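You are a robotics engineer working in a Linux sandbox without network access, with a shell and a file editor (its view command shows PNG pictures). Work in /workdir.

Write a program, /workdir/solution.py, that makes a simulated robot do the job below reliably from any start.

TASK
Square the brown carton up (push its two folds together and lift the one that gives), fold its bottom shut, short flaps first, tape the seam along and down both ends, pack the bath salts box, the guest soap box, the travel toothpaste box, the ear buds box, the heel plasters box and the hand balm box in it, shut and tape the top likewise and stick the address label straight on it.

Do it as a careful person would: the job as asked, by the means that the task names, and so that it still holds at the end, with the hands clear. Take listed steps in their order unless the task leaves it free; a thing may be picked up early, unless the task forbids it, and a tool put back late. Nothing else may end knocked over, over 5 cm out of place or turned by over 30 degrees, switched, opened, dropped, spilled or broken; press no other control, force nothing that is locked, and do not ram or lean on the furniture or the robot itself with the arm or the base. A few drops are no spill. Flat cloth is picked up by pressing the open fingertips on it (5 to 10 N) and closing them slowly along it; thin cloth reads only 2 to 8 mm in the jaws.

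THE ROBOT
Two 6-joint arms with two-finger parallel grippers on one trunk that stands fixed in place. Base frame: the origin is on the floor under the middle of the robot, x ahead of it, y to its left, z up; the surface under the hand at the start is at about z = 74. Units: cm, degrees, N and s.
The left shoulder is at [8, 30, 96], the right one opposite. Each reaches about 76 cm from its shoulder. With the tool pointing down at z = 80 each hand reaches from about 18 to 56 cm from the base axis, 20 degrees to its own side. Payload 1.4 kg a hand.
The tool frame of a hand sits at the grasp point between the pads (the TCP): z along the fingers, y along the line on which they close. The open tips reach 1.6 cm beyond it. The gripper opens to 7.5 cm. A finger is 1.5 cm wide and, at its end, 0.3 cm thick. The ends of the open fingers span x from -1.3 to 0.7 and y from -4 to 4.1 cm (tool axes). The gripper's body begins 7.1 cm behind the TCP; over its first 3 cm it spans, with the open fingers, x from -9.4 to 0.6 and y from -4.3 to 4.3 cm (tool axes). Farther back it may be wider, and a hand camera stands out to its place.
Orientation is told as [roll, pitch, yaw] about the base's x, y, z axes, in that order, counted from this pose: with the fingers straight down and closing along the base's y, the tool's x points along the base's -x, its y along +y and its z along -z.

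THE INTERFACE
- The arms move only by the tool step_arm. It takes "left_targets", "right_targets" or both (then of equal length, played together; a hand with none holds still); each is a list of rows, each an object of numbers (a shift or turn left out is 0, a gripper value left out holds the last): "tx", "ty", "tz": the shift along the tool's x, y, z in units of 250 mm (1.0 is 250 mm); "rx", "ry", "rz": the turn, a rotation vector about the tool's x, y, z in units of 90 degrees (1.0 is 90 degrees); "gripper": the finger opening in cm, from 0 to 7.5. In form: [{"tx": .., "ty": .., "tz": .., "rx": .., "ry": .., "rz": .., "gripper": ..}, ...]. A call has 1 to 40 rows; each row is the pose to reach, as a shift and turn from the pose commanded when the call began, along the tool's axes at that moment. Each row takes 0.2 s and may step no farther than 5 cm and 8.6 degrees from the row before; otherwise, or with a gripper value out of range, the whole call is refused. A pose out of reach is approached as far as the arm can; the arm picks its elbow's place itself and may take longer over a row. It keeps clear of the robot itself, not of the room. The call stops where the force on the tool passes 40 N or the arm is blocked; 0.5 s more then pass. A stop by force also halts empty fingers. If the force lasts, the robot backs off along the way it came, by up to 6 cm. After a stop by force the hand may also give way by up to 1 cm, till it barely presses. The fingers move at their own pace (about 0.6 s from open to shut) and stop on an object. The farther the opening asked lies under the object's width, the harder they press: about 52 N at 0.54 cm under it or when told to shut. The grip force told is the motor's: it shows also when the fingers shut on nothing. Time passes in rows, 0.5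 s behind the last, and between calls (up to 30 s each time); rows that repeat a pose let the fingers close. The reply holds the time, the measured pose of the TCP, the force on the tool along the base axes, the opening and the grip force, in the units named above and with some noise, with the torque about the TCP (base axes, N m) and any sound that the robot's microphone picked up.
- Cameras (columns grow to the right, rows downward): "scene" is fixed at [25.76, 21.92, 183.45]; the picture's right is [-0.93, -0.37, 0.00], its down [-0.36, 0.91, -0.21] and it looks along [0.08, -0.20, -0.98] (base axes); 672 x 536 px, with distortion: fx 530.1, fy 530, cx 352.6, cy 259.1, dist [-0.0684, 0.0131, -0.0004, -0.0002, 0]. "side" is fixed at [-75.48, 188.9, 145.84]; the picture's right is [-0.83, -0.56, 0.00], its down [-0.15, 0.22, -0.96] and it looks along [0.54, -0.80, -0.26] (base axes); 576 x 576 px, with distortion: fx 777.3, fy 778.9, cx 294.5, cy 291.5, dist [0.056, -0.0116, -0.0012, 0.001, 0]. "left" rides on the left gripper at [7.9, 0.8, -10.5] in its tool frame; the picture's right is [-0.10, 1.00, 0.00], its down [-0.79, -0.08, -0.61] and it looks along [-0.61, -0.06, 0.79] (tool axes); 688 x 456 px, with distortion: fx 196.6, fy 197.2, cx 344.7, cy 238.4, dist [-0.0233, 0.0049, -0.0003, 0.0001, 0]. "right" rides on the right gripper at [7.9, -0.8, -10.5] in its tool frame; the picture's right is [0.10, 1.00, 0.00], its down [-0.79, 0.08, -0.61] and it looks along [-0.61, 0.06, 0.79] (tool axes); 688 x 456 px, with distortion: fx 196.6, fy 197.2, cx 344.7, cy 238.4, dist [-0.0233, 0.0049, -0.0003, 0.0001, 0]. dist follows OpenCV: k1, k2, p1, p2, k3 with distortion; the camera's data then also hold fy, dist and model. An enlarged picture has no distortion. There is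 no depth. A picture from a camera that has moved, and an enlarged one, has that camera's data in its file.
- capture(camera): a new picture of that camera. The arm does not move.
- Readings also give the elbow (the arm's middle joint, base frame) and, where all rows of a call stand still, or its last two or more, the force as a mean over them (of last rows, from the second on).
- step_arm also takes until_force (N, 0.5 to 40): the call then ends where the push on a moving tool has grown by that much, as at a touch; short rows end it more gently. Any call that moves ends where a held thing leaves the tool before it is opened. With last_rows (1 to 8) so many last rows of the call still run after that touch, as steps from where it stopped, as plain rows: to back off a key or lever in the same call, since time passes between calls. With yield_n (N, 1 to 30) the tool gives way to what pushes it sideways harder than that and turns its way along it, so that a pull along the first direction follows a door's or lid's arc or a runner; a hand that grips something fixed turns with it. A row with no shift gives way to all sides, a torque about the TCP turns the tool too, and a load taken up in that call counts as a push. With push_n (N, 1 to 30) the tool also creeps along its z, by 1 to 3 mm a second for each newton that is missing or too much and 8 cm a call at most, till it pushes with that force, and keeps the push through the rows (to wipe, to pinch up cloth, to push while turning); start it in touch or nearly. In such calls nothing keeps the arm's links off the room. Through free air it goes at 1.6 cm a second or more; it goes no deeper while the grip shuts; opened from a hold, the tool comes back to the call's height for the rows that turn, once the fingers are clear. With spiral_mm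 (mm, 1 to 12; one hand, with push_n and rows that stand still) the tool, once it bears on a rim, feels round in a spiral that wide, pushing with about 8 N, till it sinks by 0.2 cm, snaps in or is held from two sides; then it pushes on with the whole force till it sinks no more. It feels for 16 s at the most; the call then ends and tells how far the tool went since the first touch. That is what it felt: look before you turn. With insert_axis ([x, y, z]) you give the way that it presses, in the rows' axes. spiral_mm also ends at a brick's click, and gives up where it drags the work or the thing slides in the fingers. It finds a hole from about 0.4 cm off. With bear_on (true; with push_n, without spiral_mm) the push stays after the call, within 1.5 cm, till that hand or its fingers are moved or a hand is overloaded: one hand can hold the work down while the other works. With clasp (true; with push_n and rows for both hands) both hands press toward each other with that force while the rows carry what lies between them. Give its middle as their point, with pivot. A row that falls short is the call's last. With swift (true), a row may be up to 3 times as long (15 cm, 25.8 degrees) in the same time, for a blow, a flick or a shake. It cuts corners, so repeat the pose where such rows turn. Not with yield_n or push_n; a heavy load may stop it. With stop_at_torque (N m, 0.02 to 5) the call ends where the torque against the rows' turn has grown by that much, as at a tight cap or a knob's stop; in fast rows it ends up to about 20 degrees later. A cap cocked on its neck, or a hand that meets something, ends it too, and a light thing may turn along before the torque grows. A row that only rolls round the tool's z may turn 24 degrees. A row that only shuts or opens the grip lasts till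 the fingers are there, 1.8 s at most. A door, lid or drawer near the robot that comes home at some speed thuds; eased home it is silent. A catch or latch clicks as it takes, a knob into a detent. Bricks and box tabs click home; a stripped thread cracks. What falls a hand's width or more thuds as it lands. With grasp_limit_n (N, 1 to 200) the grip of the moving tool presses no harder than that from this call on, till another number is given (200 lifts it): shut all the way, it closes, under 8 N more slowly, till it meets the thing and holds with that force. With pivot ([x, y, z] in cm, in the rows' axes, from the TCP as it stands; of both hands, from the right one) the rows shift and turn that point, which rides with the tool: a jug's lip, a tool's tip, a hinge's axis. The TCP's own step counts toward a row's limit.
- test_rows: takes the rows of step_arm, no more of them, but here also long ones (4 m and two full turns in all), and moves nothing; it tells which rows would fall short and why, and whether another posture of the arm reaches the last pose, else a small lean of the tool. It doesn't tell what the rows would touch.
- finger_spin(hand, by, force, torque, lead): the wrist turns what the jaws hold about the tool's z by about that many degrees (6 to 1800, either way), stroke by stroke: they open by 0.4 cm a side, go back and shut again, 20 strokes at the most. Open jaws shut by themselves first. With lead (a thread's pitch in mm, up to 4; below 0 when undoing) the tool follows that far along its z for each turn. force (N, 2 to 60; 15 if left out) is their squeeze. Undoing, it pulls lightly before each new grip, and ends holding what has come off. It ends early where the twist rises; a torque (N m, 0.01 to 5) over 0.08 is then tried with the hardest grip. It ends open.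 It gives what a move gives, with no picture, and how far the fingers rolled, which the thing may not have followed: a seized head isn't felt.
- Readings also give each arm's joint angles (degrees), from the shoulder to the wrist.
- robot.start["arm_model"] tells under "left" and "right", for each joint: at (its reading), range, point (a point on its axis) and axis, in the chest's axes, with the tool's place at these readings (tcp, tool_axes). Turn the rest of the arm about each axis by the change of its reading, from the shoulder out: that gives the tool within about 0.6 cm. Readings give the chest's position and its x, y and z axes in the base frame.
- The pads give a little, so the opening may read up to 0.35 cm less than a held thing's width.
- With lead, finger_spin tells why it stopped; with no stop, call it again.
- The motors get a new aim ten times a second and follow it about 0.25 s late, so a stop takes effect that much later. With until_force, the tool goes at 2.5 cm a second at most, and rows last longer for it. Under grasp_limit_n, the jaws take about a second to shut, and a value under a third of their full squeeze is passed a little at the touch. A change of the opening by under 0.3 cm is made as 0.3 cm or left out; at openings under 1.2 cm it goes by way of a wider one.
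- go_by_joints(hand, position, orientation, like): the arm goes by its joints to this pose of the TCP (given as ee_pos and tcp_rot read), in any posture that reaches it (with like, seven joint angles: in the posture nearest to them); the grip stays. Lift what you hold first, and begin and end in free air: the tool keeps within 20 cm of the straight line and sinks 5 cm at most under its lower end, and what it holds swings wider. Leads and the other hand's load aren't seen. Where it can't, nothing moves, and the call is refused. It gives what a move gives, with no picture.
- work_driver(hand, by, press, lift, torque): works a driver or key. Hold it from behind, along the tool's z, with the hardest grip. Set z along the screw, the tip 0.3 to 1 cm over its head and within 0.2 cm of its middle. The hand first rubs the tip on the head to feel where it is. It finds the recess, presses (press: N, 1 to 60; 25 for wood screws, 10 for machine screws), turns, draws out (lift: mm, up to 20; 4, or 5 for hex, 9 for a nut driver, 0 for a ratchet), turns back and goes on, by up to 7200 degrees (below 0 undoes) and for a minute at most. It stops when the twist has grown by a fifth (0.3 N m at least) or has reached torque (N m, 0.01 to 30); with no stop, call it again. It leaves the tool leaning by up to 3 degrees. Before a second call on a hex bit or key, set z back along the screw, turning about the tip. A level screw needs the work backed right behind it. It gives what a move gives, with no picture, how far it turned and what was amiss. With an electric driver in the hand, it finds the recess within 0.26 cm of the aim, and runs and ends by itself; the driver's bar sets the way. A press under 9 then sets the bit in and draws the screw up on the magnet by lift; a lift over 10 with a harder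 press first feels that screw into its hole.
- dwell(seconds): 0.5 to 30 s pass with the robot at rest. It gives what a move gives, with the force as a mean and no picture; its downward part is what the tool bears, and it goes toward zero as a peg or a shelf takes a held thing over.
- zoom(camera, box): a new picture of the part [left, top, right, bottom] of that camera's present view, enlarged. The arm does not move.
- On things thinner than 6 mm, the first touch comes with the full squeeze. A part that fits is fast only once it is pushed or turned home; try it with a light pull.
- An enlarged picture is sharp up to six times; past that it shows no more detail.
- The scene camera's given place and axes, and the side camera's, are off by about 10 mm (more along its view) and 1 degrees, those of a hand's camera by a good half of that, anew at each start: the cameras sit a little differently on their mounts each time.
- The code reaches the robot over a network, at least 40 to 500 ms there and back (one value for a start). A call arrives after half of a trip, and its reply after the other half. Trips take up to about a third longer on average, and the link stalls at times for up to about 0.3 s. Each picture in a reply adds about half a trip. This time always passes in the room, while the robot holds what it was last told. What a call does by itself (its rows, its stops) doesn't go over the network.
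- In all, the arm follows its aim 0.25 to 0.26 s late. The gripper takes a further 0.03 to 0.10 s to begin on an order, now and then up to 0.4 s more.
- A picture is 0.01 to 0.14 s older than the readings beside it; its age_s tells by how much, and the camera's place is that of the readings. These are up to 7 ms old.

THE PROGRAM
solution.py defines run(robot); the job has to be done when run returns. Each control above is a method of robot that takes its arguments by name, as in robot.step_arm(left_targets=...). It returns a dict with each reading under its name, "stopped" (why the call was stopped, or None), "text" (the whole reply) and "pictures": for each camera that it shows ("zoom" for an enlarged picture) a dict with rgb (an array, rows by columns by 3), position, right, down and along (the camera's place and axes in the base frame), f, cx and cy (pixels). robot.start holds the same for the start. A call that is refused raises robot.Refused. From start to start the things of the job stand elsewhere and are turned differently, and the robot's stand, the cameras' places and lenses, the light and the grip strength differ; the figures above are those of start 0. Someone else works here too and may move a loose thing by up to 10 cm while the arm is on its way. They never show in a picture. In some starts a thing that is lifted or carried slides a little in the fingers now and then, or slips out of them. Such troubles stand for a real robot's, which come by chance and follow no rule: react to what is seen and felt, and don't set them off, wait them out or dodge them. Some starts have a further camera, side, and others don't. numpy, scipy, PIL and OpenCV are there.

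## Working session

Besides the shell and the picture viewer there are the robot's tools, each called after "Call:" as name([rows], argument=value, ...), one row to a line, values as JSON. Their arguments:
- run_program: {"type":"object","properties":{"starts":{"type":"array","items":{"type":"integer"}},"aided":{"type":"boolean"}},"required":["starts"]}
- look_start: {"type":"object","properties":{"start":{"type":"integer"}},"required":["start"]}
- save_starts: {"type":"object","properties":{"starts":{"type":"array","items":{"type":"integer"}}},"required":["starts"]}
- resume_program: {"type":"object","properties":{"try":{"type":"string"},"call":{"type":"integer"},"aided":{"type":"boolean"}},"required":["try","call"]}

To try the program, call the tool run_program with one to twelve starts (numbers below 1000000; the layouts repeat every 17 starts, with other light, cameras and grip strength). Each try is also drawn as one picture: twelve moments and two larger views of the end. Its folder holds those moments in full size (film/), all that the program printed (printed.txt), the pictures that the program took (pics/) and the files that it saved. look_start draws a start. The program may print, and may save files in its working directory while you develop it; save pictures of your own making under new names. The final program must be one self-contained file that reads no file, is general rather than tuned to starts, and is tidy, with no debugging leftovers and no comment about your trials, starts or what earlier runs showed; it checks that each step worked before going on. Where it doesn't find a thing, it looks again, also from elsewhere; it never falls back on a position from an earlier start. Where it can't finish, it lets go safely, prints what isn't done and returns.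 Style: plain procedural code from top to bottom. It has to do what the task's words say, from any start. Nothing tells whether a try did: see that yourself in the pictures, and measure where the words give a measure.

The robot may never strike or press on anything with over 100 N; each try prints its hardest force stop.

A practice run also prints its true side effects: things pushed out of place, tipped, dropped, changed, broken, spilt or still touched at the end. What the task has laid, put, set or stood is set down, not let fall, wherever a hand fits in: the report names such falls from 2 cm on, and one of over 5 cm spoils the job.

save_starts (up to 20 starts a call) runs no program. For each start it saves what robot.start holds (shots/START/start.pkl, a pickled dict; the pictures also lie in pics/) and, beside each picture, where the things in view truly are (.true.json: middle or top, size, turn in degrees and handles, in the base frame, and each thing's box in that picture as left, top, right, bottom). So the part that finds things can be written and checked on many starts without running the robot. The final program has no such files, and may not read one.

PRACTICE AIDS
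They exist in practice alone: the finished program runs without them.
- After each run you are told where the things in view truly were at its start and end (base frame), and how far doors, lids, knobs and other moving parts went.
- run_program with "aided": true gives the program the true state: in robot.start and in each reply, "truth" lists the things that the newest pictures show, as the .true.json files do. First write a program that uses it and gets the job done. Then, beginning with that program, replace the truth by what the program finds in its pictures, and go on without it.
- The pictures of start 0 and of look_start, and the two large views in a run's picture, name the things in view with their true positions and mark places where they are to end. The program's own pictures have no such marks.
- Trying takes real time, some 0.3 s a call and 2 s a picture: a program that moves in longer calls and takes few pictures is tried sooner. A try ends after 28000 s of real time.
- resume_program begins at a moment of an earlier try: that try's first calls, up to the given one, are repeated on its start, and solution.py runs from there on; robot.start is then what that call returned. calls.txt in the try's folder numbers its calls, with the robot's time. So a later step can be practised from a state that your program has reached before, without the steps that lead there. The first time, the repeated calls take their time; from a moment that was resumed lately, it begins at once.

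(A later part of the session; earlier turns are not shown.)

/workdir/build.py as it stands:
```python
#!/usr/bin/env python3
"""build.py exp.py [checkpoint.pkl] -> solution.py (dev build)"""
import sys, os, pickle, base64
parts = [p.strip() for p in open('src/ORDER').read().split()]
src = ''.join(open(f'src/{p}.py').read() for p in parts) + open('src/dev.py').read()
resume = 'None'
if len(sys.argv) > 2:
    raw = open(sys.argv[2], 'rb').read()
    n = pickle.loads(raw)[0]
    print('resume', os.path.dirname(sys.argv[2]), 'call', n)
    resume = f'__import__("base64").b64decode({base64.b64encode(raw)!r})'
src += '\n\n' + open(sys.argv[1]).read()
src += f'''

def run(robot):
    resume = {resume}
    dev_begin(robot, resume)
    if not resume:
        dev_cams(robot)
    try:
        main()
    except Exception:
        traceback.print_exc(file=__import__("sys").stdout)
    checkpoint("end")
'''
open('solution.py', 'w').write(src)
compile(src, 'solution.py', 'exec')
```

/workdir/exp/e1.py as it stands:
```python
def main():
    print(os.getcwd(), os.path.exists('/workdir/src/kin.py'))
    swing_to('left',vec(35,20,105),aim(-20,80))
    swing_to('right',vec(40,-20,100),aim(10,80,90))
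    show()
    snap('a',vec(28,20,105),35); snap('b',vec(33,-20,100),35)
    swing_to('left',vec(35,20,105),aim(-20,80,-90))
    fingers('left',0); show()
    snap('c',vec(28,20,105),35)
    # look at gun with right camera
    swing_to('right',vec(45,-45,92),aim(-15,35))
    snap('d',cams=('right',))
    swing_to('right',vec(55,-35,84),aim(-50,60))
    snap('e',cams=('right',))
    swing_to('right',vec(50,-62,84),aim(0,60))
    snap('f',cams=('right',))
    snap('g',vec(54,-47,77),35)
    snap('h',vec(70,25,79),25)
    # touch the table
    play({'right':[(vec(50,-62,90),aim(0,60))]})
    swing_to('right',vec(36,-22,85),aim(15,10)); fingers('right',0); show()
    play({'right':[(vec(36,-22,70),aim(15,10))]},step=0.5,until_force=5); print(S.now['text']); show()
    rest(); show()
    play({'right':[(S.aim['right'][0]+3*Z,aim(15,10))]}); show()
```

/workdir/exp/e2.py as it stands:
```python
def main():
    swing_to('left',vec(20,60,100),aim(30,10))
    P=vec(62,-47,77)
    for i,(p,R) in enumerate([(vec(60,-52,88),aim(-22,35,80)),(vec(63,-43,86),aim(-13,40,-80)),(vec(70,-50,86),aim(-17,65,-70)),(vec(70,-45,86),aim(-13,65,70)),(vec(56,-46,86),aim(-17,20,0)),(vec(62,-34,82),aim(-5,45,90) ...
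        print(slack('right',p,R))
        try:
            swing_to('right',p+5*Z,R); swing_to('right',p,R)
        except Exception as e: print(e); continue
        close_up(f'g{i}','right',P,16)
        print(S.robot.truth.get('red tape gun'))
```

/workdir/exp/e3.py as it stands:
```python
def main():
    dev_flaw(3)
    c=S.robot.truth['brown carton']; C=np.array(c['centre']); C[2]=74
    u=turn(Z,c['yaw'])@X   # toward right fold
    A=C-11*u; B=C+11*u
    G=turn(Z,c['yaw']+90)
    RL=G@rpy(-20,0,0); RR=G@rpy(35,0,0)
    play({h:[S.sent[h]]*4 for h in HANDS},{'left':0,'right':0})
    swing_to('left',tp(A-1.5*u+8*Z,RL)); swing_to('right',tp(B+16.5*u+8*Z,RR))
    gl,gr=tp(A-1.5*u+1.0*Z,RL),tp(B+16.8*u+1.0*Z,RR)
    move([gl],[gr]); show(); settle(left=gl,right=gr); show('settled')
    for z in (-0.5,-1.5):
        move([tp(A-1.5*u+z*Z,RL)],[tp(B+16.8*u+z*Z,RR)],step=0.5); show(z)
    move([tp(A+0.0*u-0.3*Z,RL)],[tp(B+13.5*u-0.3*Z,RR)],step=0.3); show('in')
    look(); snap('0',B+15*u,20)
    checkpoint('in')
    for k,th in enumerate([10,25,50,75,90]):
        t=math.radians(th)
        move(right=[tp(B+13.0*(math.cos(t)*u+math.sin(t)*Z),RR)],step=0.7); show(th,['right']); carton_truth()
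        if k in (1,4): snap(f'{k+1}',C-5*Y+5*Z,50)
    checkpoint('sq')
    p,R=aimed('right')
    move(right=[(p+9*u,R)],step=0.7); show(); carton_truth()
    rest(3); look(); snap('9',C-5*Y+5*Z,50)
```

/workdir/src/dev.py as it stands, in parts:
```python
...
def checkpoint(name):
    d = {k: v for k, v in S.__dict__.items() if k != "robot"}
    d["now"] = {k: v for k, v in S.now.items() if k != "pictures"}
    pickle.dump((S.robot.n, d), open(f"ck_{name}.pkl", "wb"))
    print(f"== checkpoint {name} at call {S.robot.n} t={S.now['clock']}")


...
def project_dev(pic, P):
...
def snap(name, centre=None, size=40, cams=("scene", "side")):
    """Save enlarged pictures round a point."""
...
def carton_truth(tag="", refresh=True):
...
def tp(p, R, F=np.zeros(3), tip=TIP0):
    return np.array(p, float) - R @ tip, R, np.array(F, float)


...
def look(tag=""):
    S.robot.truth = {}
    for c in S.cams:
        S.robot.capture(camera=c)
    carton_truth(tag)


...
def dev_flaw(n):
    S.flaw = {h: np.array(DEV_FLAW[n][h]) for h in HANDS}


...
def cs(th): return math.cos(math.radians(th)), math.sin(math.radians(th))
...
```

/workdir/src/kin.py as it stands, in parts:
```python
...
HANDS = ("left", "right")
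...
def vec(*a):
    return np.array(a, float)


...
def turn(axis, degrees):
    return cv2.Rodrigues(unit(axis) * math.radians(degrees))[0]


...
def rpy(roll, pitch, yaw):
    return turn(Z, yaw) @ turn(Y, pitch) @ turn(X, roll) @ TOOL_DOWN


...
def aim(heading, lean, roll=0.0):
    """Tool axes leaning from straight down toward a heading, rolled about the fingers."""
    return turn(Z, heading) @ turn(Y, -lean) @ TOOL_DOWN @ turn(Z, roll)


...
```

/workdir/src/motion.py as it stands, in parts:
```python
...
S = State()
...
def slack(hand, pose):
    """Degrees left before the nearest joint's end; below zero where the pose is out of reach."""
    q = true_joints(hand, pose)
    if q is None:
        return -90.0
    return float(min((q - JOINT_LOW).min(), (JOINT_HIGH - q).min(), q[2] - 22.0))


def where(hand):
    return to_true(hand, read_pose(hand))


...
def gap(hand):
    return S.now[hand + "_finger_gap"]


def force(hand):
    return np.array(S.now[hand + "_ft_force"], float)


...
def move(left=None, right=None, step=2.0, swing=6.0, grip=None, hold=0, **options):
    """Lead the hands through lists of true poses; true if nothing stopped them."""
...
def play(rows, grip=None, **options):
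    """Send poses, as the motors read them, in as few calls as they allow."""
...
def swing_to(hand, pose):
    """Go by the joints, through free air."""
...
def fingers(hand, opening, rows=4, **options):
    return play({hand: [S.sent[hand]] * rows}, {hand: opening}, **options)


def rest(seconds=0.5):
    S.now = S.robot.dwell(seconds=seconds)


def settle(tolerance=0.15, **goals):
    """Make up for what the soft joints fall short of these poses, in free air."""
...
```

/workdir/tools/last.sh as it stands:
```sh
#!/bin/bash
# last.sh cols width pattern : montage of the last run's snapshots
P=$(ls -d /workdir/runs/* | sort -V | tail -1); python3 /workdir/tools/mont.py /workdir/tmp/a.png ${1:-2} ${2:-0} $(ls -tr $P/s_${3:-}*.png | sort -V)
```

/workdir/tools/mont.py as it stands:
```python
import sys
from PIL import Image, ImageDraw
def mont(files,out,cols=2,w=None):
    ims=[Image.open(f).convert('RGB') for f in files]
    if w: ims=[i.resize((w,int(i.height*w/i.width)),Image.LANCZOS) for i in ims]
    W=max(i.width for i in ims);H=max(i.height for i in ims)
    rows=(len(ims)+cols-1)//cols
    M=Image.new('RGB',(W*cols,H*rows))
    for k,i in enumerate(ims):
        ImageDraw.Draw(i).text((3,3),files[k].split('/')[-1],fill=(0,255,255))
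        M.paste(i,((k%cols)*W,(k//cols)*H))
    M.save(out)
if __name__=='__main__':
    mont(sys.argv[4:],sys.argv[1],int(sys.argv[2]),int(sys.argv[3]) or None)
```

Call:
resume_program(try="runs/013_start5", call=24, aided=true)

```text
start 5: the program ran to its end; ended at 124 s after 66 calls; force stops 0; side effects: none; picture: runs/014_start5/film.png
truly, at the start (base frame, cm): brown carton middle [50.3, 3.5, 74.2], turned -90.0 degrees; bath salts box middle [52.3, 31.6, 76.0], turned -140.0 degrees; brown carton inside top [45.8, 3.5, 81.8], turned -90.0 degrees; guest soap box middle [43.6, 20.6, 75.5], turned 149.0 degrees; travel toothpaste box middle [70.2, 3.2, 75.4], turned -93.0 degrees; ear buds box middle [60.4, -30.4, 75.9], turned 28.0 degrees; heel plasters box middle [54.5, 46.1, 75.2], turned -149.0 degrees; hand balm box middle [46.7, -31.2, 76.0], turned -75.0 degrees; address label middle [69.8, 25.5, 81.5], turned -74.0 degrees; brown carton back bottom flap middle [41.3, -11.5, 75.1], turned to 0.0 degrees (shut 90.0, open 0.0); brown carton right bottom flap middle [41.7, -15.0, 74.4], turned to -0.0 degrees (shut 90.0, open 0.0); brown carton back wall middle [50.2, -11.5, 75.1], turned to 178.0 degrees (shut 90.0, open 0.0); brown carton front bottom flap middle [41.4, 3.5, 74.2], turned to 0.0 degrees (shut 90.0, open 0.0); brown carton left bottom flap middle [41.8, 7.0, 74.8], turned to 0.0 degrees (shut 90.0, open 0.0); brown carton left wall middle [50.3, 7.0, 74.8], turned to 2.0 degrees (shut 90.0, open 0.0); brown carton back top flap middle [59.1, -11.5, 75.1], turned to 0.0 degrees (shut 90.0, open 0.0)
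truly, at the end (base frame, cm): brown carton middle [50.9, 9.5, 74.2], turned -107.0 degrees; bath salts box middle [52.3, 31.7, 76.0], turned -140.0 degrees; brown carton inside top [46.6, 10.8, 81.8], turned -107.0 degrees; guest soap box middle [44.4, 27.3, 75.5], turned 164.0 degrees; travel toothpaste box middle [70.2, 3.2, 75.4], turned -93.0 degrees; ear buds box middle [60.4, -30.4, 75.9], turned 28.0 degrees; heel plasters box middle [54.5, 46.1, 75.2], turned -149.0 degrees; hand balm box middle [46.7, -31.2, 76.0], turned -75.0 degrees; address label middle [69.8, 25.5, 81.5], turned -74.0 degrees; brown carton left bottom flap middle [46.1, 22.6, 81.9], turned to 1.4 degrees (shut 90.0, open 0.0); brown carton left wall middle [54.2, 20.2, 81.9], turned to 90.0 degrees (shut 90.0, open 0.0); brown carton right wall middle [47.5, -1.2, 81.9], turned to 90.0 degrees (shut 90.0, open 0.0); brown carton right top flap middle [55.7, -3.7, 81.9], turned to 0.8 degrees (shut 90.0, open 0.0); brown carton right bottom flap middle [39.5, 1.5, 81.9], turned to 1.2 degrees (shut 90.0, open 0.0); brown carton left top flap middle [62.3, 17.6, 81.9], turned to 1.2 degrees (shut 90.0, open 0.0); brown carton back wall middle [50.9, 9.5, 89.5], turned to 90.0 degrees (shut 90.0, open 0.0)
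truly, parts that move: brown carton back bottom flap turns from 90 (shut) to 0 (open) degrees: 0 at the start, 0 to 0 on the way, 0 at the end; brown carton right bottom flap turns from 90 (shut) to 0 (open) degrees: -0 at the start, -0 to 1.3 on the way, 1.2 at the end; brown carton back wall turns from 90 (shut) to 0 (open) degrees: 178 at the start, 48 to 178 on the way, 90 at the end; brown carton front bottom flap turns from 90 (shut) to 0 (open) degrees: 0 at the start, 0 to 0.5 on the way, 0.5 at the end; brown carton left bottom flap turns from 90 (shut) to 0 (open) degrees: 0 at the start, 0 to 1.4 on the way, 1.4 at the end; brown carton left wall turns from 90 (shut) to 0 (open) degrees: 2 at the start, 2 to 135 on the way, 90 at the end; brown carton back top flap turns from 90 (shut) to 0 (open) degrees: 0 at the start, 0 to 0 on the way, 0 at the end; brown carton left top flap turns from 90 (shut) to 0 (open) degrees: 0 at the start, 0 to 2.4 on the way, 1.2 at the end
74.2] yaw -96.0 tilt 0 bbf=0 bw=67 lbf=-0 ltf=1 lw=113 rbf=-0 rtf=1
34 r tip=[ 49. -13.4 83. ] lag=[1.6 1. 1.4] F=[-6. -5. 1.] gap=0.0
   T back C [51.8, -1.7, 74.2] yaw -97.0 tilt 0 fbf=0 lbf=-0 ltf=1 lw=59 rtf=1 rw=59
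   T free C [51.8, -1.7, 74.2] yaw -97.0 tilt 0 fbf=0 ftf=0 lbf=-0 ltf=1 lw=59 rw=59
== checkpoint set135 at call 42 t=59.6
   T 115 C [52.0, -0.6, 74.3] yaw -98.0 tilt 1 bw=72 lbf=-0 ltf=2 lw=108 rbf=-0 rtf=1 rw=108
45 l tip=[53.5 10.4 74.2] lag=[-0.3 -1.1 -0.1] F=[4. 5. 3.] gap=0.0
45 r tip=[51. -7.9 87.7] lag=[ 0.1 0.7 -0.4] F=[-6. -8. 1.] gap=0.0
   T alone C [51.8, -0.1, 74.2] yaw -98.0 tilt 0 bbf=0 bw=73 lbf=-0 ltf=1 lw=107 rbf=-0 rtf=1 rw=107
   T top150 C [52.4, 2.8, 74.3] yaw -99.0 tilt 0 bw=58 lbf=1 ltf=1 lw=122 rbf=-0 rtf=1 rw=122
50 r tip=[51. -4. 81.9] lag=[ 0.9 3.1 -0.2] F=[-7. -9. 6.] gap=0.0
   T back C [52.5, 4.9, 74.2] yaw -103.0 tilt 0 bw=111 lbf=1 ltf=1 lw=69 rbf=-0 rtf=1 rw=69
   T free C [52.5, 4.9, 74.2] yaw -103.0 tilt 0 lbf=1 ltf=1 lw=69 rbf=-0 rtf=1 rw=69
== checkpoint set150 at call 58 t=81.7
   T 115 C [52.7, 5.2, 74.3] yaw -103.0 tilt 1 bw=71 lbf=1 ltf=1 lw=109 rbf=-0 rtf=1 rw=109
61 l tip=[54.1 16.5 74.2] lag=[ 0.9 -0.8 -0.1] F=[-1. 4. 3.] gap=0.0
61 r tip=[51. -1.5 88. ] lag=[ 0.3 0.9 -0.7] F=[ -9. -11.  0.] gap=0.0
   T alone C [52.4, 5.6, 74.2] yaw -103.0 tilt 0 bw=70 lbf=1 ltf=1 lw=110 rbf=-0 rtf=1 rw=110
   T top165 C [52.7, 6.7, 74.7] yaw -102.0 tilt 3 bbf=0 bw=48 lbf=1 lw=132 rbf=-0 rtf=1 rw=132
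66 r tip=[50.9 0.4 81.6] lag=[ 2.1 6.7 -3.2] F=[ 0. -2. 16.] gap=0.0
   T back C [52.5, 8.0, 74.2] yaw -104.0 tilt 0 bw=97 lbf=1 ltf=1 lw=83 rbf=0 rtf=1 rw=83
   T free C [52.5, 8.0, 74.2] yaw -104.0 tilt 0 fbf=0 lbf=1 ltf=1 lw=83 rbf=0 rtf=1 rw=83
== checkpoint set165 at call 74 t=103.8
   T 115 C [52.3, 7.7, 74.2] yaw -106.0 tilt 0 bw=70 lbf=1 ltf=1 lw=110 rbf=0 rtf=1 rw=110
77 l tip=[53.5 18.9 74.2] lag=[ 1.7 -0.2 -0. ] F=[-2. 6. 8.] gap=0.0
77 r tip=[50.5 1. 88.3] lag=[ 0.5 1.3 -0.9] F=[-5. -7. 3.] gap=0.0
   T alone C [51.7, 8.3, 74.2] yaw -103.0 tilt 0 bw=68 lbf=1 ltf=1 lw=112 rbf=0 rtf=1 rw=112
   T top176 C [51.4, 8.2, 74.9] yaw -105.0 tilt 4 bbf=0 fbf=0 lbf=1 lw=135 rbf=1 rtf=1 rw=135
82 r tip=[48.8 2. 80.4] lag=[ 4.4 8.7 -4.6] F=[-3. -5. 20.] gap=0.0
   T back C [50.9, 9.5, 74.2] yaw -107.0 tilt 0 bw=88 lbf=1 ltf=1 lw=92 rbf=1 rtf=1 rw=92
   T free C [50.9, 9.5, 74.2] yaw -107.0 tilt 0 bw=90 lbf=1 ltf=1 lw=90 rbf=1 rtf=1 rw=90
== checkpoint set176 at call 90 t=123.6
== checkpoint end at call 90 t=123.6
```

```bash
cd /workdir && head -12 runs/014_start5/printed.txt; tools/last.sh 2 800
```

```text
   T  C [50.7, -11.0, 74.2] yaw -91.0 tilt 0 bbf=0 btf=0 bw=139 fbf=0 ftf=0 rbf=-0
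   T 115 C [50.8, -9.7, 74.3] yaw -92.0 tilt 1 bbf=0 bw=72 fbf=0 lbf=-0 ltf=1 lw=108 rbf=-0
29 l tip=[50.6 1.3 74.2] lag=[ 0.2 -1.3 -0.1] F=[-2. 7. 6.] gap=0.0
29 r tip=[ 50.8 -17.1 87.7] lag=[-0.2 -0.1 -0.2] F=[-5. -4. -0.] gap=0.0
   T alone C [50.5, -9.3, 74.2] yaw -92.0 tilt 0 bbf=0 btf=0 bw=74 lbf=-0 ltf=1 lw=106 rbf=-0
   T top135 C [50.6, -5.4, 74.2] yaw -96.0 tilt 0 bbf=0 bw=67 lbf=-0 ltf=1 lw=113 rbf=-0 rtf=1
34 r tip=[ 49. -13.4 83. ] lag=[1.6 1. 1.4] F=[-6. -5. 1.] gap=0.0
   T back C [51.8, -1.7, 74.2] yaw -97.0 tilt 0 fbf=0 lbf=-0 ltf=1 lw=59 rtf=1 rw=59
   T free C [51.8, -1.7, 74.2] yaw -97.0 tilt 0 fbf=0 ftf=0 lbf=-0 ltf=1 lw=59 rw=59
== checkpoint set135 at call 42 t=59.6
   T 115 C [52.0, -0.6, 74.3] yaw -98.0 tilt 1 bw=72 lbf=-0 ltf=2 lw=108 rbf=-0 rtf=1 rw=108
45 l tip=[53.5 10.4 74.2] lag=[-0.3 -1.1 -0.1] F=[4. 5. 3.] gap=0.0
```

View /workdir/tmp/a.png

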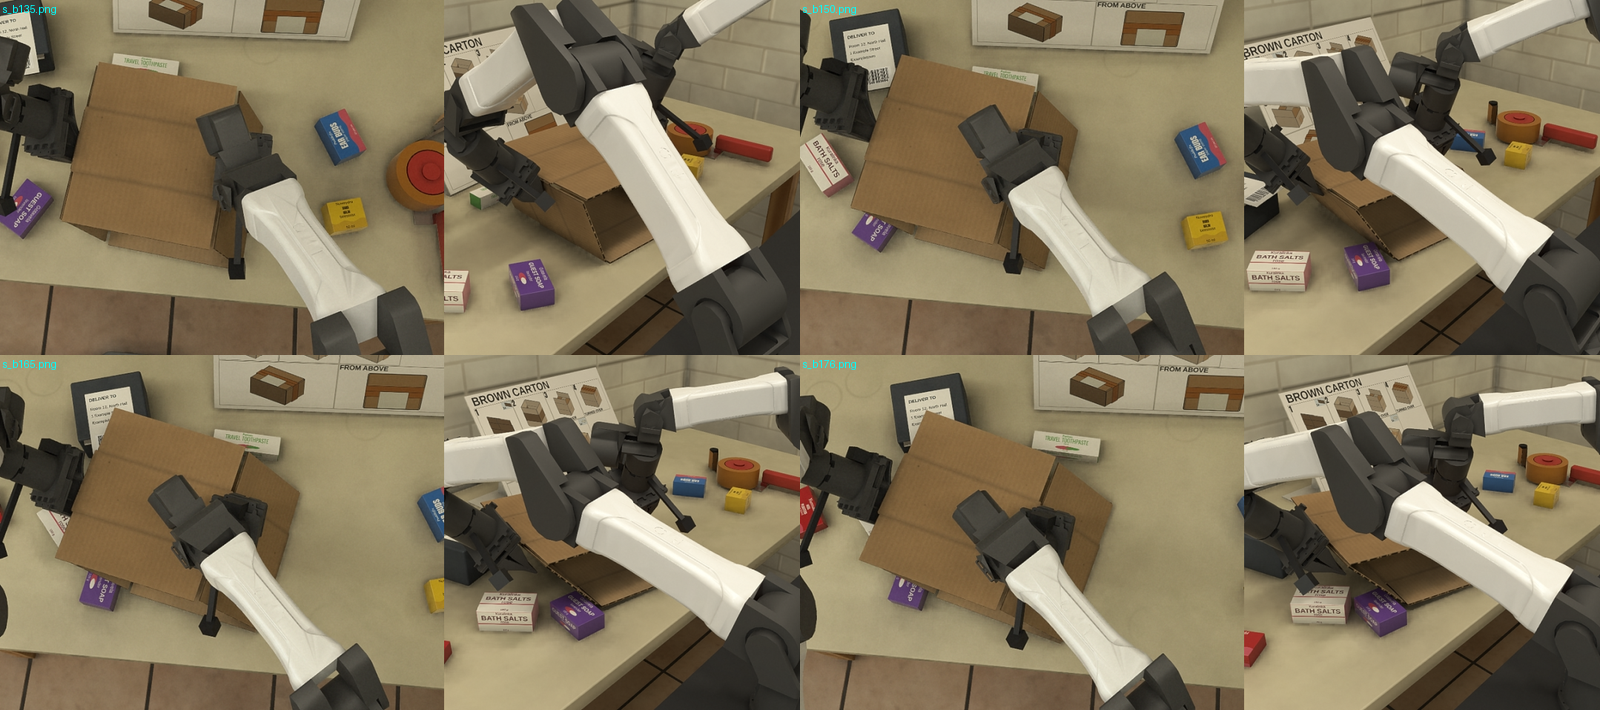

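```bash
cd /workdir && cat >> src/dev.py <<'EOF'


ROLLER = vec(14.17, -5.05, 0)
def gun_axes(s, beta):
    c, n = cs(beta)
    gx = -(n * s + c * Z); gy = -c * s + n * Z
    return np.column_stack([gx, gy, np.cross(gx, gy)])
def gun_pose(roller, G, F=np.zeros(3)):
    gp, gR = S.grip
    return roller + G @ (gp - ROLLER), G @ gR, np.array(F, float)
def gun_truth(tag=''):
    t = S.robot.truth.get('red tape gun')
    p, R = where('right'); G = R @ S.grip[1].T; o = p - G @ S.grip[0]
    print(f"{S.robot.n} {tag} gun", t and (t['centre'], t['yaw'], t['tilt']), 'model', o.round(1), 'roller', (o + G @ ROLLER).round(1), 'F', force('right').round(0), 'gap', gap('right'))
EOF
cat > exp/e10.py <<'EOF'
def main():
    dev_flaw(5)
    play({h:[S.sent[h]]*4 for h in HANDS},{'left':0,'right':5})
    t=S.robot.truth['red tape gun']; print(t)
    G=turn(Z,t['yaw']); o=np.array(t['centre'])
    S.grip=(vec(-6,-1.7,-0.6),aim(0,40))
    P=gun_pose(o+G@ROLLER,G)
    print(slack('right',P))
    swing_to('right',(P[0]+10*Z-3*X,P[1]))
    move(right=[(P[0]-4*P[1]@Z,P[1]),P],step=1.5); settle(right=P[:2])
    snap('0',o,30,('scene','right'))
    fingers('right',0,6); look(); gun_truth('grip')
    move(right=[(P[0]+12*Z,P[1])],step=1.5,hold=2); look(); gun_truth('lifted'); print(S.robot.truth['red tape gun'])
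    rest(3); gun_truth('lifted')
    snap('1',o+12*Z,40,('scene','side','right'))
    checkpoint('lifted')
    s=-X; G=gun_axes(s,45)
    P=gun_pose(vec(58,-12,82),G); print(slack('right',P))
    move(right=[gun_pose(vec(58,-25,92),G),P],hold=2); look(); gun_truth('over');print(S.robot.truth['red tape gun'])
    snap('2',vec(55,-12,82),40,('scene','side','right'))
    RL=rpy(-20,-15,0)
    move([tp(vec(50,8,80),RL),tp(vec(50,8,75),RL,-12*Z)])
    checkpoint('over')
    move(right=[gun_pose(vec(58,-12,76.5),G),gun_pose(vec(58,-12,76.4),G,-5*Z)],step=0.7,hold=2); gun_truth('down'); print(S.now['text'][-600:])
    snap('3',vec(55,-12,78),30,('scene','side','right'))
    for x in (55,52,46,42):
        move(right=[gun_pose(vec(x,-12,76.4),G,-5*Z)],step=0.7,hold=2); gun_truth(x); carton_truth()
    snap('4',vec(50,-12,78),30,('scene','side','right'))
    checkpoint('drawn')
    print(S.robot.truth.keys())
EOF
python3 build.py exp/e10.py
```

```text
(no output)
```

Call:
run_program(starts=[5], aided=true)

```text
start 5: the program ran to its end; ended at 2 s after 1 calls; force stops 0; side effects: none; picture: runs/015_start5/film.png
truly, at the start (base frame, cm): brown carton middle [50.3, 3.5, 74.2], turned -90.0 degrees; bath salts box middle [52.3, 31.6, 76.0], turned -140.0 degrees; brown carton inside top [45.8, 3.5, 81.8], turned -90.0 degrees; guest soap box middle [43.6, 20.6, 75.5], turned 149.0 degrees; travel toothpaste box middle [70.2, 3.2, 75.4], turned -93.0 degrees; ear buds box middle [60.4, -30.4, 75.9], turned 28.0 degrees; heel plasters box middle [54.5, 46.1, 75.2], turned -149.0 degrees; hand balm box middle [46.7, -31.2, 76.0], turned -75.0 degrees; address label middle [69.8, 25.5, 81.5], turned -74.0 degrees; brown carton back bottom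 flap middle [41.3, -11.5, 75.1], turned to 0.0 degrees (shut 90.0, open 0.0); brown carton right bottom flap middle [41.7, -15.0, 74.4], turned to -0.0 degrees (shut 90.0, open 0.0); brown carton back wall middle [50.2, -11.5, 75.1], turned to 178.0 degrees (shut 90.0, open 0.0); brown carton front bottom flap middle [41.4, 3.5, 74.2], turned to 0.0 degrees (shut 90.0, open 0.0); brown carton left bottom flap middle [41.8, 7.0, 74.8], turned to 0.0 degrees (shut 90.0, open 0.0); brown carton left wall middle [50.3, 7.0, 74.8], turned to 2.0 degrees (shut 90.0, open 0.0); brown carton back top flap middle [59.1, -11.5, 75.1], turned to 0.0 degrees (shut 90.0, open 0.0)
truly, at the end (base frame, cm): brown carton middle [50.3, 3.5, 74.2], turned -90.0 degrees; bath salts box middle [52.3, 31.6, 76.0], turned -140.0 degrees; brown carton inside top [45.8, 3.5, 81.8], turned -90.0 degrees; guest soap box middle [43.6, 20.6, 75.5], turned 149.0 degrees; travel toothpaste box middle [70.2, 3.2, 75.4], turned -93.0 degrees; ear buds box middle [60.4, -30.4, 75.9], turned 28.0 degrees; heel plasters box middle [54.5, 46.1, 75.2], turned -149.0 degrees; hand balm box middle [46.7, -31.2, 76.0], turned -75.0 degrees; address label middle [69.8, 25.5, 81.5], turned -74.0 degrees; brown carton back bottom flap middle [41.3, -11.5, 75.1], turned to 0.0 degrees (shut 90.0, open 0.0); brown carton right bottom flap middle [41.7, -15.0, 74.4], turned to -0.0 degrees (shut 90.0, open 0.0); brown carton back wall middle [50.2, -11.5, 75.1], turned to 178.0 degrees (shut 90.0, open 0.0); brown carton front bottom flap middle [41.4, 3.5, 74.2], turned to 0.0 degrees (shut 90.0, open 0.0); brown carton left bottom flap middle [41.8, 7.0, 74.8], turned to 0.0 degrees (shut 90.0, open 0.0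); brown carton left wall middle [50.3, 7.0, 74.8], turned to 2.0 degrees (shut 90.0, open 0.0); brown carton back top flap middle [59.1, -11.5, 75.1], turned to 0.0 degrees (shut 90.0, open 0.0)
truly, parts that move: brown carton back bottom flap turns from 90 (shut) to 0 (open) degrees: 0 at the start, 0 to 0 on the way, 0 at the end; brown carton right bottom flap turns from 90 (shut) to 0 (open) degrees: -0 at the start, -0 to -0 on the way, -0 at the end; brown carton back wall turns from 90 (shut) to 0 (open) degrees: 178 at the start, 178 to 178 on the way, 178 at the end; brown carton front bottom flap turns from 90 (shut) to 0 (open) degrees: 0 at the start, 0 to 0 on the way, 0 at the end; brown carton left bottom flap turns from 90 (shut) to 0 (open) degrees: 0 at the start, 0 to 0 on the way, 0 at the end; brown carton left wall turns from 90 (shut) to 0 (open) degrees: 2 at the start, 2 to 2 on the way, 2 at the end; brown carton back top flap turns from 90 (shut) to 0 (open) degrees: 0 at the start, 0 to 0 on the way, 0 at the end
Traceback (most recent call last):
  File "solution.py", line 518, in run
    main()
    ~~~~^^
  File "solution.py", line 483, in main
    t=S.robot.truth['red tape gun']; print(t)
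      ~~~~~~~~~~~~~^^^^^^^^^^^^^^^^
KeyError: 'red tape gun'
== checkpoint end at call 1 t=1.8
```

```bash
cd /workdir && cat >> src/dev.py <<'EOF'
def see(point, size=25):
    c = S.cams['scene']; u = project_dev(c, point)[0]
    w = size / np.linalg.norm(np.array(point) - c["position"]) * c["f"] / 2
    H, W = c["shape"]; u = np.clip(u, [w, w * 0.8], [W - w, H - w * 0.8])
    S.robot.zoom(camera='scene', box=[int(u[0] - w), int(u[1] - w * 0.8), int(u[0] + w), int(u[1] + w * 0.8)])
EOF
sed -i "s/    t=S.robot.truth\['red tape gun'\]; print(t)/    see(vec(51,-45,77)); t=S.robot.truth['red tape gun']; print(t)/; s/look(); gun_truth/see(where('right')[0]+8*X); gun_truth/g; s/print(S.robot.truth\['red tape gun'\])/print(S.robot.truth.get('red tape gun'))/g" exp/e10.py && python3 build.py exp/e10.py
```

```text
(no output)
```

Call:
run_program(starts=[5], aided=true)

```text
start 5: the program ran to its end; ended at 2 s after 2 calls; force stops 0; side effects: none; picture: runs/016_start5/film.png
truly, at the start (base frame, cm): brown carton middle [50.3, 3.5, 74.2], turned -90.0 degrees; bath salts box middle [52.3, 31.6, 76.0], turned -140.0 degrees; brown carton inside top [45.8, 3.5, 81.8], turned -90.0 degrees; guest soap box middle [43.6, 20.6, 75.5], turned 149.0 degrees; travel toothpaste box middle [70.2, 3.2, 75.4], turned -93.0 degrees; ear buds box middle [60.4, -30.4, 75.9], turned 28.0 degrees; heel plasters box middle [54.5, 46.1, 75.2], turned -149.0 degrees; hand balm box middle [46.7, -31.2, 76.0], turned -75.0 degrees; address label middle [69.8, 25.5, 81.5], turned -74.0 degrees; brown carton back bottom flap middle [41.3, -11.5, 75.1], turned to 0.0 degrees (shut 90.0, open 0.0); brown carton right bottom flap middle [41.7, -15.0, 74.4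], turned to -0.0 degrees (shut 90.0, open 0.0); brown carton back wall middle [50.2, -11.5, 75.1], turned to 178.0 degrees (shut 90.0, open 0.0); brown carton front bottom flap middle [41.4, 3.5, 74.2], turned to 0.0 degrees (shut 90.0, open 0.0); brown carton left bottom flap middle [41.8, 7.0, 74.8], turned to 0.0 degrees (shut 90.0, open 0.0); brown carton left wall middle [50.3, 7.0, 74.8], turned to 2.0 degrees (shut 90.0, open 0.0); brown carton back top flap middle [59.1, -11.5, 75.1], turned to 0.0 degrees (shut 90.0, open 0.0)
truly, at the end (base frame, cm): brown carton middle [50.3, 3.5, 74.2], turned -90.0 degrees; bath salts box middle [52.3, 31.6, 76.0], turned -140.0 degrees; brown carton inside top [45.8, 3.5, 81.8], turned -90.0 degrees; guest soap box middle [43.6, 20.6, 75.5], turned 149.0 degrees; travel toothpaste box middle [70.2, 3.2, 75.4], turned -93.0 degrees; ear buds box middle [60.4, -30.4, 75.9], turned 28.0 degrees; heel plasters box middle [54.5, 46.1, 75.2], turned -149.0 degrees; hand balm box middle [46.7, -31.2, 76.0], turned -75.0 degrees; address label middle [69.8, 25.5, 81.5], turned -74.0 degrees; brown carton back bottom flap middle [41.3, -11.5, 75.1], turned to 0.0 degrees (shut 90.0, open 0.0); brown carton right bottom flap middle [41.7, -15.0, 74.4], turned to -0.0 degrees (shut 90.0, open 0.0); brown carton back wall middle [50.2, -11.5, 75.1], turned to 178.0 degrees (shut 90.0, open 0.0); brown carton front bottom flap middle [41.4, 3.5, 74.2], turned to 0.0 degrees (shut 90.0, open 0.0); brown carton left bottom flap middle [41.8, 7.0, 74.8], turned to 0.0 degrees (shut 90.0, open 0.0); brown carton left wall middle [50.3, 7.0, 74.8], turned to 2.0 degrees (shut 90.0, open 0.0); brown carton back top flap middle [59.1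, -11.5, 75.1], turned to 0.0 degrees (shut 90.0, open 0.0)
truly, parts that move: brown carton back bottom flap turns from 90 (shut) to 0 (open) degrees: 0 at the start, 0 to 0 on the way, 0 at the end; brown carton right bottom flap turns from 90 (shut) to 0 (open) degrees: -0 at the start, -0 to -0 on the way, -0 at the end; brown carton back wall turns from 90 (shut) to 0 (open) degrees: 178 at the start, 178 to 178 on the way, 178 at the end; brown carton front bottom flap turns from 90 (shut) to 0 (open) degrees: 0 at the start, 0 to 0 on the way, 0 at the end; brown carton left bottom flap turns from 90 (shut) to 0 (open) degrees: 0 at the start, 0 to 0 on the way, 0 at the end; brown carton left wall turns from 90 (shut) to 0 (open) degrees: 2 at the start, 2 to 2 on the way, 2 at the end; brown carton back top flap turns from 90 (shut) to 0 (open) degrees: 0 at the start, 0 to 0 on the way, 0 at the end
Traceback (most recent call last):
  File "solution.py", line 523, in run
    main()
    ~~~~^^
  File "solution.py", line 488, in main
    see(vec(51,-45,77)); t=S.robot.truth['red tape gun']; print(t)
                           ~~~~~~~~~~~~~^^^^^^^^^^^^^^^^
KeyError: 'red tape gun'
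== checkpoint end at call 2 t=1.8
```

```bash
cd /workdir && for f in $(grep -l "red tape gun" shots/*/pics/*.true.json); do echo -n "$f "; done | sed 's/shots\///g; s/pics\/000_//g; s/.true.json//g'; echo; ls runs/016_start5/pics; python3 - <<'EOF'
import json,glob
for s in range(17):
    for f in glob.glob(f'shots/{s}/pics/*.true.json'):
        t=[x for x in json.load(open(f))['things'] if 'gun' in x['name']]
        if t: print(s,t[0]); break
EOF
grep -n "gun" exp/e3.py exp/e2.py exp/e1.py | head
```

```text
000_left.json
000_left.png
000_right.json
000_right.png
000_scene.json
000_scene.png
000_side.json
000_side.png
002_zoom.json
002_zoom.png
exp/e2.py:10:        print(S.robot.truth.get('red tape gun'))
exp/e1.py:10:    # look at gun with right camera
```

```bash
cd /workdir && grep -rn "tape gun" runs/*/printed.txt | cut -c1-330 | head -8; sed -n 1,14p exp/e2.py
```

```text
runs/004_start5/printed.txt:2:{'name': 'red tape gun', 'centre': [50.9, -45.2, 76.9], 'size': [30.7, 12.5, 5.8], 'yaw': 5.0, 'tilt': 0, 'foot_top_z': [74.0, 79.8], 'handles': [[41.8, -47.7, 76.9]]}
runs/004_start5/printed.txt:4:{'name': 'red tape gun', 'centre': [50.9, -45.2, 76.9], 'size': [30.7, 12.5, 5.8], 'yaw': 5.0, 'tilt': 0, 'foot_top_z': [74.0, 79.8], 'handles': [[41.8, -47.7, 76.9]]}
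runs/004_start5/printed.txt:6:{'name': 'red tape gun', 'centre': [50.9, -45.2, 76.9], 'size': [30.7, 12.5, 5.8], 'yaw': 5.0, 'tilt': 0, 'foot_top_z': [74.0, 79.8], 'handles': [[41.8, -47.7, 76.9]]}
runs/004_start5/printed.txt:8:{'name': 'red tape gun', 'centre': [50.9, -45.2, 76.9], 'size': [30.7, 12.5, 5.8], 'yaw': 5.0, 'tilt': 0, 'foot_top_z': [74.0, 79.8], 'handles': [[41.8, -47.7, 76.9]]}
runs/004_start5/printed.txt:10:{'name': 'red tape gun', 'centre': [50.9, -45.2, 76.9], 'size': [30.7, 12.5, 5.8], 'yaw': 5.0, 'tilt': 0, 'foot_top_z': [74.0, 79.8], 'handles': [[41.8, -47.7, 76.9]]}
runs/004_start5/printed.txt:12:{'name': 'red tape gun', 'centre': [50.9, -45.2, 76.9], 'size': [30.7, 12.5, 5.8], 'yaw': 5.0, 'tilt': 0, 'foot_top_z': [74.0, 79.8], 'handles': [[41.8, -47.7, 76.9]]}
runs/015_start5/printed.txt:6:    t=S.robot.truth['red tape gun']; print(t)
runs/015_start5/printed.txt:8:KeyError: 'red tape gun'
def main():
    swing_to('left',vec(20,60,100),aim(30,10))
    P=vec(62,-47,77)
    for i,(p,R) in enumerate([(vec(60,-52,88),aim(-22,35,80)),(vec(63,-43,86),aim(-13,40,-80)),(vec(70,-50,86),aim(-17,65,-70)),(vec(70,-45,86),aim(-13,65,70)),(vec(56,-46,86),aim(-17,20,0)),(vec(62,-34,82),aim(-5,45,90))]):
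        print(slack('right',p,R))
        try:
            swing_to('right',p+5*Z,R); swing_to('right',p,R)
        except Exception as e: print(e); continue
        close_up(f'g{i}','right',P,16)
        print(S.robot.truth.get('red tape gun'))
```

```bash
cd /workdir && sed -i "s/see(vec(51,-45,77)); t=S.robot.truth\['red tape gun'\]; print(t)/t={'centre':[50.9,-45.2,76.9],'yaw':5.0}/" exp/e10.py && python3 build.py exp/e10.py
```

```text
(no output)
```

Call:
run_program(starts=[5], aided=true)

```text
start 5: the program ran to its end; ended at 42 s after 31 calls; force stops 0; side effects: parcel left is still touched; parcel gun is still touched; picture: runs/017_start5/film.png
truly, at the start (base frame, cm): brown carton middle [50.3, 3.5, 74.2], turned -90.0 degrees; bath salts box middle [52.3, 31.6, 76.0], turned -140.0 degrees; brown carton inside top [45.8, 3.5, 81.8], turned -90.0 degrees; guest soap box middle [43.6, 20.6, 75.5], turned 149.0 degrees; travel toothpaste box middle [70.2, 3.2, 75.4], turned -93.0 degrees; ear buds box middle [60.4, -30.4, 75.9], turned 28.0 degrees; heel plasters box middle [54.5, 46.1, 75.2], turned -149.0 degrees; hand balm box middle [46.7, -31.2, 76.0], turned -75.0 degrees; address label middle [69.8, 25.5, 81.5], turned -74.0 degrees; brown carton back bottom flap middle [41.3, -11.5, 75.1], turned to 0.0 degrees (shut 90.0, open 0.0); brown carton right bottom flap middle [41.7, -15.0, 74.4], turned to -0.0 degrees (shut 90.0, open 0.0); brown carton back wall middle [50.2, -11.5, 75.1], turned to 178.0 degrees (shut 90.0, open 0.0); brown carton front bottom flap middle [41.4, 3.5, 74.2], turned to 0.0 degrees (shut 90.0, open 0.0); brown carton left bottom flap middle [41.8, 7.0, 74.8], turned to 0.0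 degrees (shut 90.0, open 0.0); brown carton left wall middle [50.3, 7.0, 74.8], turned to 2.0 degrees (shut 90.0, open 0.0); brown carton back top flap middle [59.1, -11.5, 75.1], turned to 0.0 degrees (shut 90.0, open 0.0)
truly, at the end (base frame, cm): brown carton middle [50.3, 3.5, 74.2], turned -90.0 degrees; bath salts box middle [52.3, 31.6, 76.0], turned -140.0 degrees; brown carton inside top [45.8, 3.5, 81.8], turned -90.0 degrees; guest soap box middle [43.6, 20.6, 75.5], turned 149.0 degrees; travel toothpaste box middle [70.2, 3.2, 75.4], turned -93.0 degrees; ear buds box middle [60.4, -30.4, 75.9], turned 28.0 degrees; heel plasters box middle [54.5, 46.1, 75.2], turned -149.0 degrees; hand balm box middle [46.7, -31.2, 76.0], turned -75.0 degrees; address label middle [69.8, 25.5, 81.5], turned -74.0 degrees; brown carton left wall middle [50.3, 7.0, 74.8], turned to 2.0 degrees (shut 90.0, open 0.0); brown carton left bottom flap middle [41.8, 7.0, 74.8], turned to 0.0 degrees (shut 90.0, open 0.0); brown carton front bottom flap middle [41.4, 3.5, 74.2], turned to 0.0 degrees (shut 90.0, open 0.0); red tape gun middle [36.6, -13.4, 89.7], turned -4.0 degrees; brown carton left top flap middle [58.8, 7.0, 74.8], turned to 0.0 degrees (shut 90.0, open 0.0); brown carton front top flap middle [59.1, 3.5, 74.2], turned to 0.0 degrees (shut 90.0, open 0.0); brown carton back bottom flap middle [41.3, -11.5, 75.1], turned to 0.5 degrees (shut 90.0, open 0.0)
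truly, parts that move: brown carton back bottom flap turns from 90 (shut) to 0 (open) degrees: 0 at the start, 0 to 0.5 on the way, 0.5 at the end; brown carton right bottom flap turns from 90 (shut) to 0 (open) degrees: -0 at the start, -0 to -0 on the way, -0 at the end; brown carton back wall turns from 90 (shut) to 0 (open) degrees: 178 at the start, 178 to 178 on the way, 178 at the end; brown carton front bottom flap turns from 90 (shut) to 0 (open) degrees: 0 at the start, 0 to 0 on the way, 0 at the end; brown carton left bottom flap turns from 90 (shut) to 0 (open) degrees: 0 at the start, 0 to 0 on the way, 0 at the end; brown carton left wall turns from 90 (shut) to 0 (open) degrees: 2 at the start, 2 to 2 on the way, 2 at the end; brown carton back top flap turns from 90 (shut) to 0 (open) degrees: 0 at the start, 0 to 0 on the way, 0 at the end; brown carton right wall turns from 90 (shut) to 0 (open) degrees: 2 at the start, 2 to 2 on the way, 2 at the end
-46.9, 86.1]]}
11 lifted gun ([48.8, -44.6, 85.4], 4.0, 6) model [ 48.8 -44.5  85.4] roller [ 63.2 -48.4  83.7] F [ 1.  1. -7.] gap 2.18
== checkpoint lifted at call 14 t=15.6
22.746612249805153
16 over gun ([50.4, -13.6, 92.4], -6.0, 88) model [ 50.3 -12.7  92.8] roller [ 55.2 -13.1  78.5] F [ 0. -1. -2.] gap 2.18
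{'name': 'red tape gun', 'centre': [50.4, -13.6, 92.4], 'size': [30.7, 12.5, 5.8], 'yaw': -6.0, 'tilt': 88, 'foot_top_z': [76.3, 108.4], 'handles': [[43.3, -13.0, 98.7]]}
== checkpoint over at call 20 t=28.4
21 down gun ([52.1, -13.3, 89.8], -4.0, 88) model [ 51.9 -12.4  90. ] roller [ 58.8 -12.9  76.6] F [-0. -1.  4.] gap 2.18
39.5
left_joint angles: [19.3, 49.9, 0.0, 85.3, 29.0, 75.8, 19.1]
left_elbow: [26.9, 22.62, 112.99]
right_ee_pos: [46.86, -11.78, 92.08]
right_tcp_rot: [56.0, 32.2, -51.0]
right_ft_force: [-0.4, -0.6, 4.5]
right_mean force: [-0.17, -1.07, 4.33]
right_ft_torque: [0.01, -0.33, -0.04]
right_finger_gap: 2.18
right_grip_force: 51.7
right_joint angles: [4.5, 23.0, 0.0, 125.3, -15.6, 44.3, 93.8]
right_elbow: [18.31, -28.99, 120.31]
right joints allow a turn about the tool's z of: [20.0, -220.0]
chest position: [-0.02, -0.0, 96.02]
chest axes: [[1.0, 0.0, 0.0003], [0.0, 1.0, 0.0], [-0.0003, 0.0, 1.0]]
25 55 gun ([49.8, -13.4, 89.7], -4.0, 87) model [ 49.5 -12.6  89.8] roller [ 56.7 -13.1  76.6] F [ 3. -1.  1.] gap 2.18
   T  C [50.3, 3.5, 74.2] yaw -90.0 tilt 0 bbf=0 fbf=0 ftf=0 lbf=0 ltf=0 lw=2
26 52 gun ([46.7, -13.4, 89.7], -4.0, 87) model [ 46.4 -12.6  89.8] roller [ 53.6 -13.2  76.6] F [ 4. -1.  1.] gap 2.18
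   T  C [50.3, 3.5, 74.2] yaw -90.0 tilt 0 bbf=0 fbf=0 ftf=0 lbf=0 ltf=0 lw=2
27 46 gun ([40.5, -13.3, 89.7], -5.0, 87) model [ 40.2 -12.5  89.7] roller [ 47.3 -13.2  76.5] F [ 3. -1.  0.] gap 2.18
   T  C [50.3, 3.5, 74.2] yaw -90.0 tilt 0 bbf=0 fbf=0 ftf=0 lbf=0 ltf=0 lw=2
28 42 gun ([36.6, -13.4, 89.7], -4.0, 87) model [ 36.3 -12.6  89.7] roller [ 43.3 -13.3  76.4] F [ 3. -2.  0.] gap 2.18
   T  C [50.3, 3.5, 74.2] yaw -90.0 tilt 0 bbf=0 fbf=0 ftf=0 lbf=0 ltf=0 lw=2
== checkpoint drawn at call 31 t=41.8
dict_keys(['brown carton', 'bath salts box', 'brown carton inside', 'guest soap box', 'travel toothpaste box', 'ear buds box', 'heel plasters box', 'hand balm box', 'address label', 'red tape gun', 'brown carton left wall', 'brown carton left bottom flap', 'brown carton front bottom flap', 'brown carton left top flap', 'brown carton front top flap', 'brown carton back bottom flap'])
== checkpoint end at call 31 t=41.8
```

```bash
cd /workdir && head -8 runs/017_start5/printed.txt | cut -c1-200; python3 tools/mont.py tmp/a.png 1 1500 runs/017_start5/s_{1,2,3,4}.png
```

```text
55.82997866080969
8 grip gun ([51.0, -45.2, 76.9], 5.0, 0) model [ 51.  -45.2  76.9] roller [ 65.5 -49.   77. ] F [-4.  2.  2.] gap 2.19
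10 lifted gun ([48.8, -44.5, 85.4], 4.0, 6) model [ 48.7 -44.5  85.3] roller [ 63.2 -48.4  83.6] F [ 1. -0. -7.] gap 2.18
{'name': 'red tape gun', 'centre': [48.8, -44.5, 85.4], 'size': [30.7, 12.5, 5.8], 'yaw': 4.0, 'tilt': 6, 'foot_top_z': [80.8, 89.9], 'handles': [[39.6, -46.9, 86.1]]}
11 lifted gun ([48.8, -44.6, 85.4], 4.0, 6) model [ 48.8 -44.5  85.4] roller [ 63.2 -48.4  83.7] F [ 1.  1. -7.] gap 2.18
== checkpoint lifted at call 14 t=15.6
22.746612249805153
16 over gun ([50.4, -13.6, 92.4], -6.0, 88) model [ 50.3 -12.7  92.8] roller [ 55.2 -13.1  78.5] F [ 0. -1. -2.] gap 2.18
```

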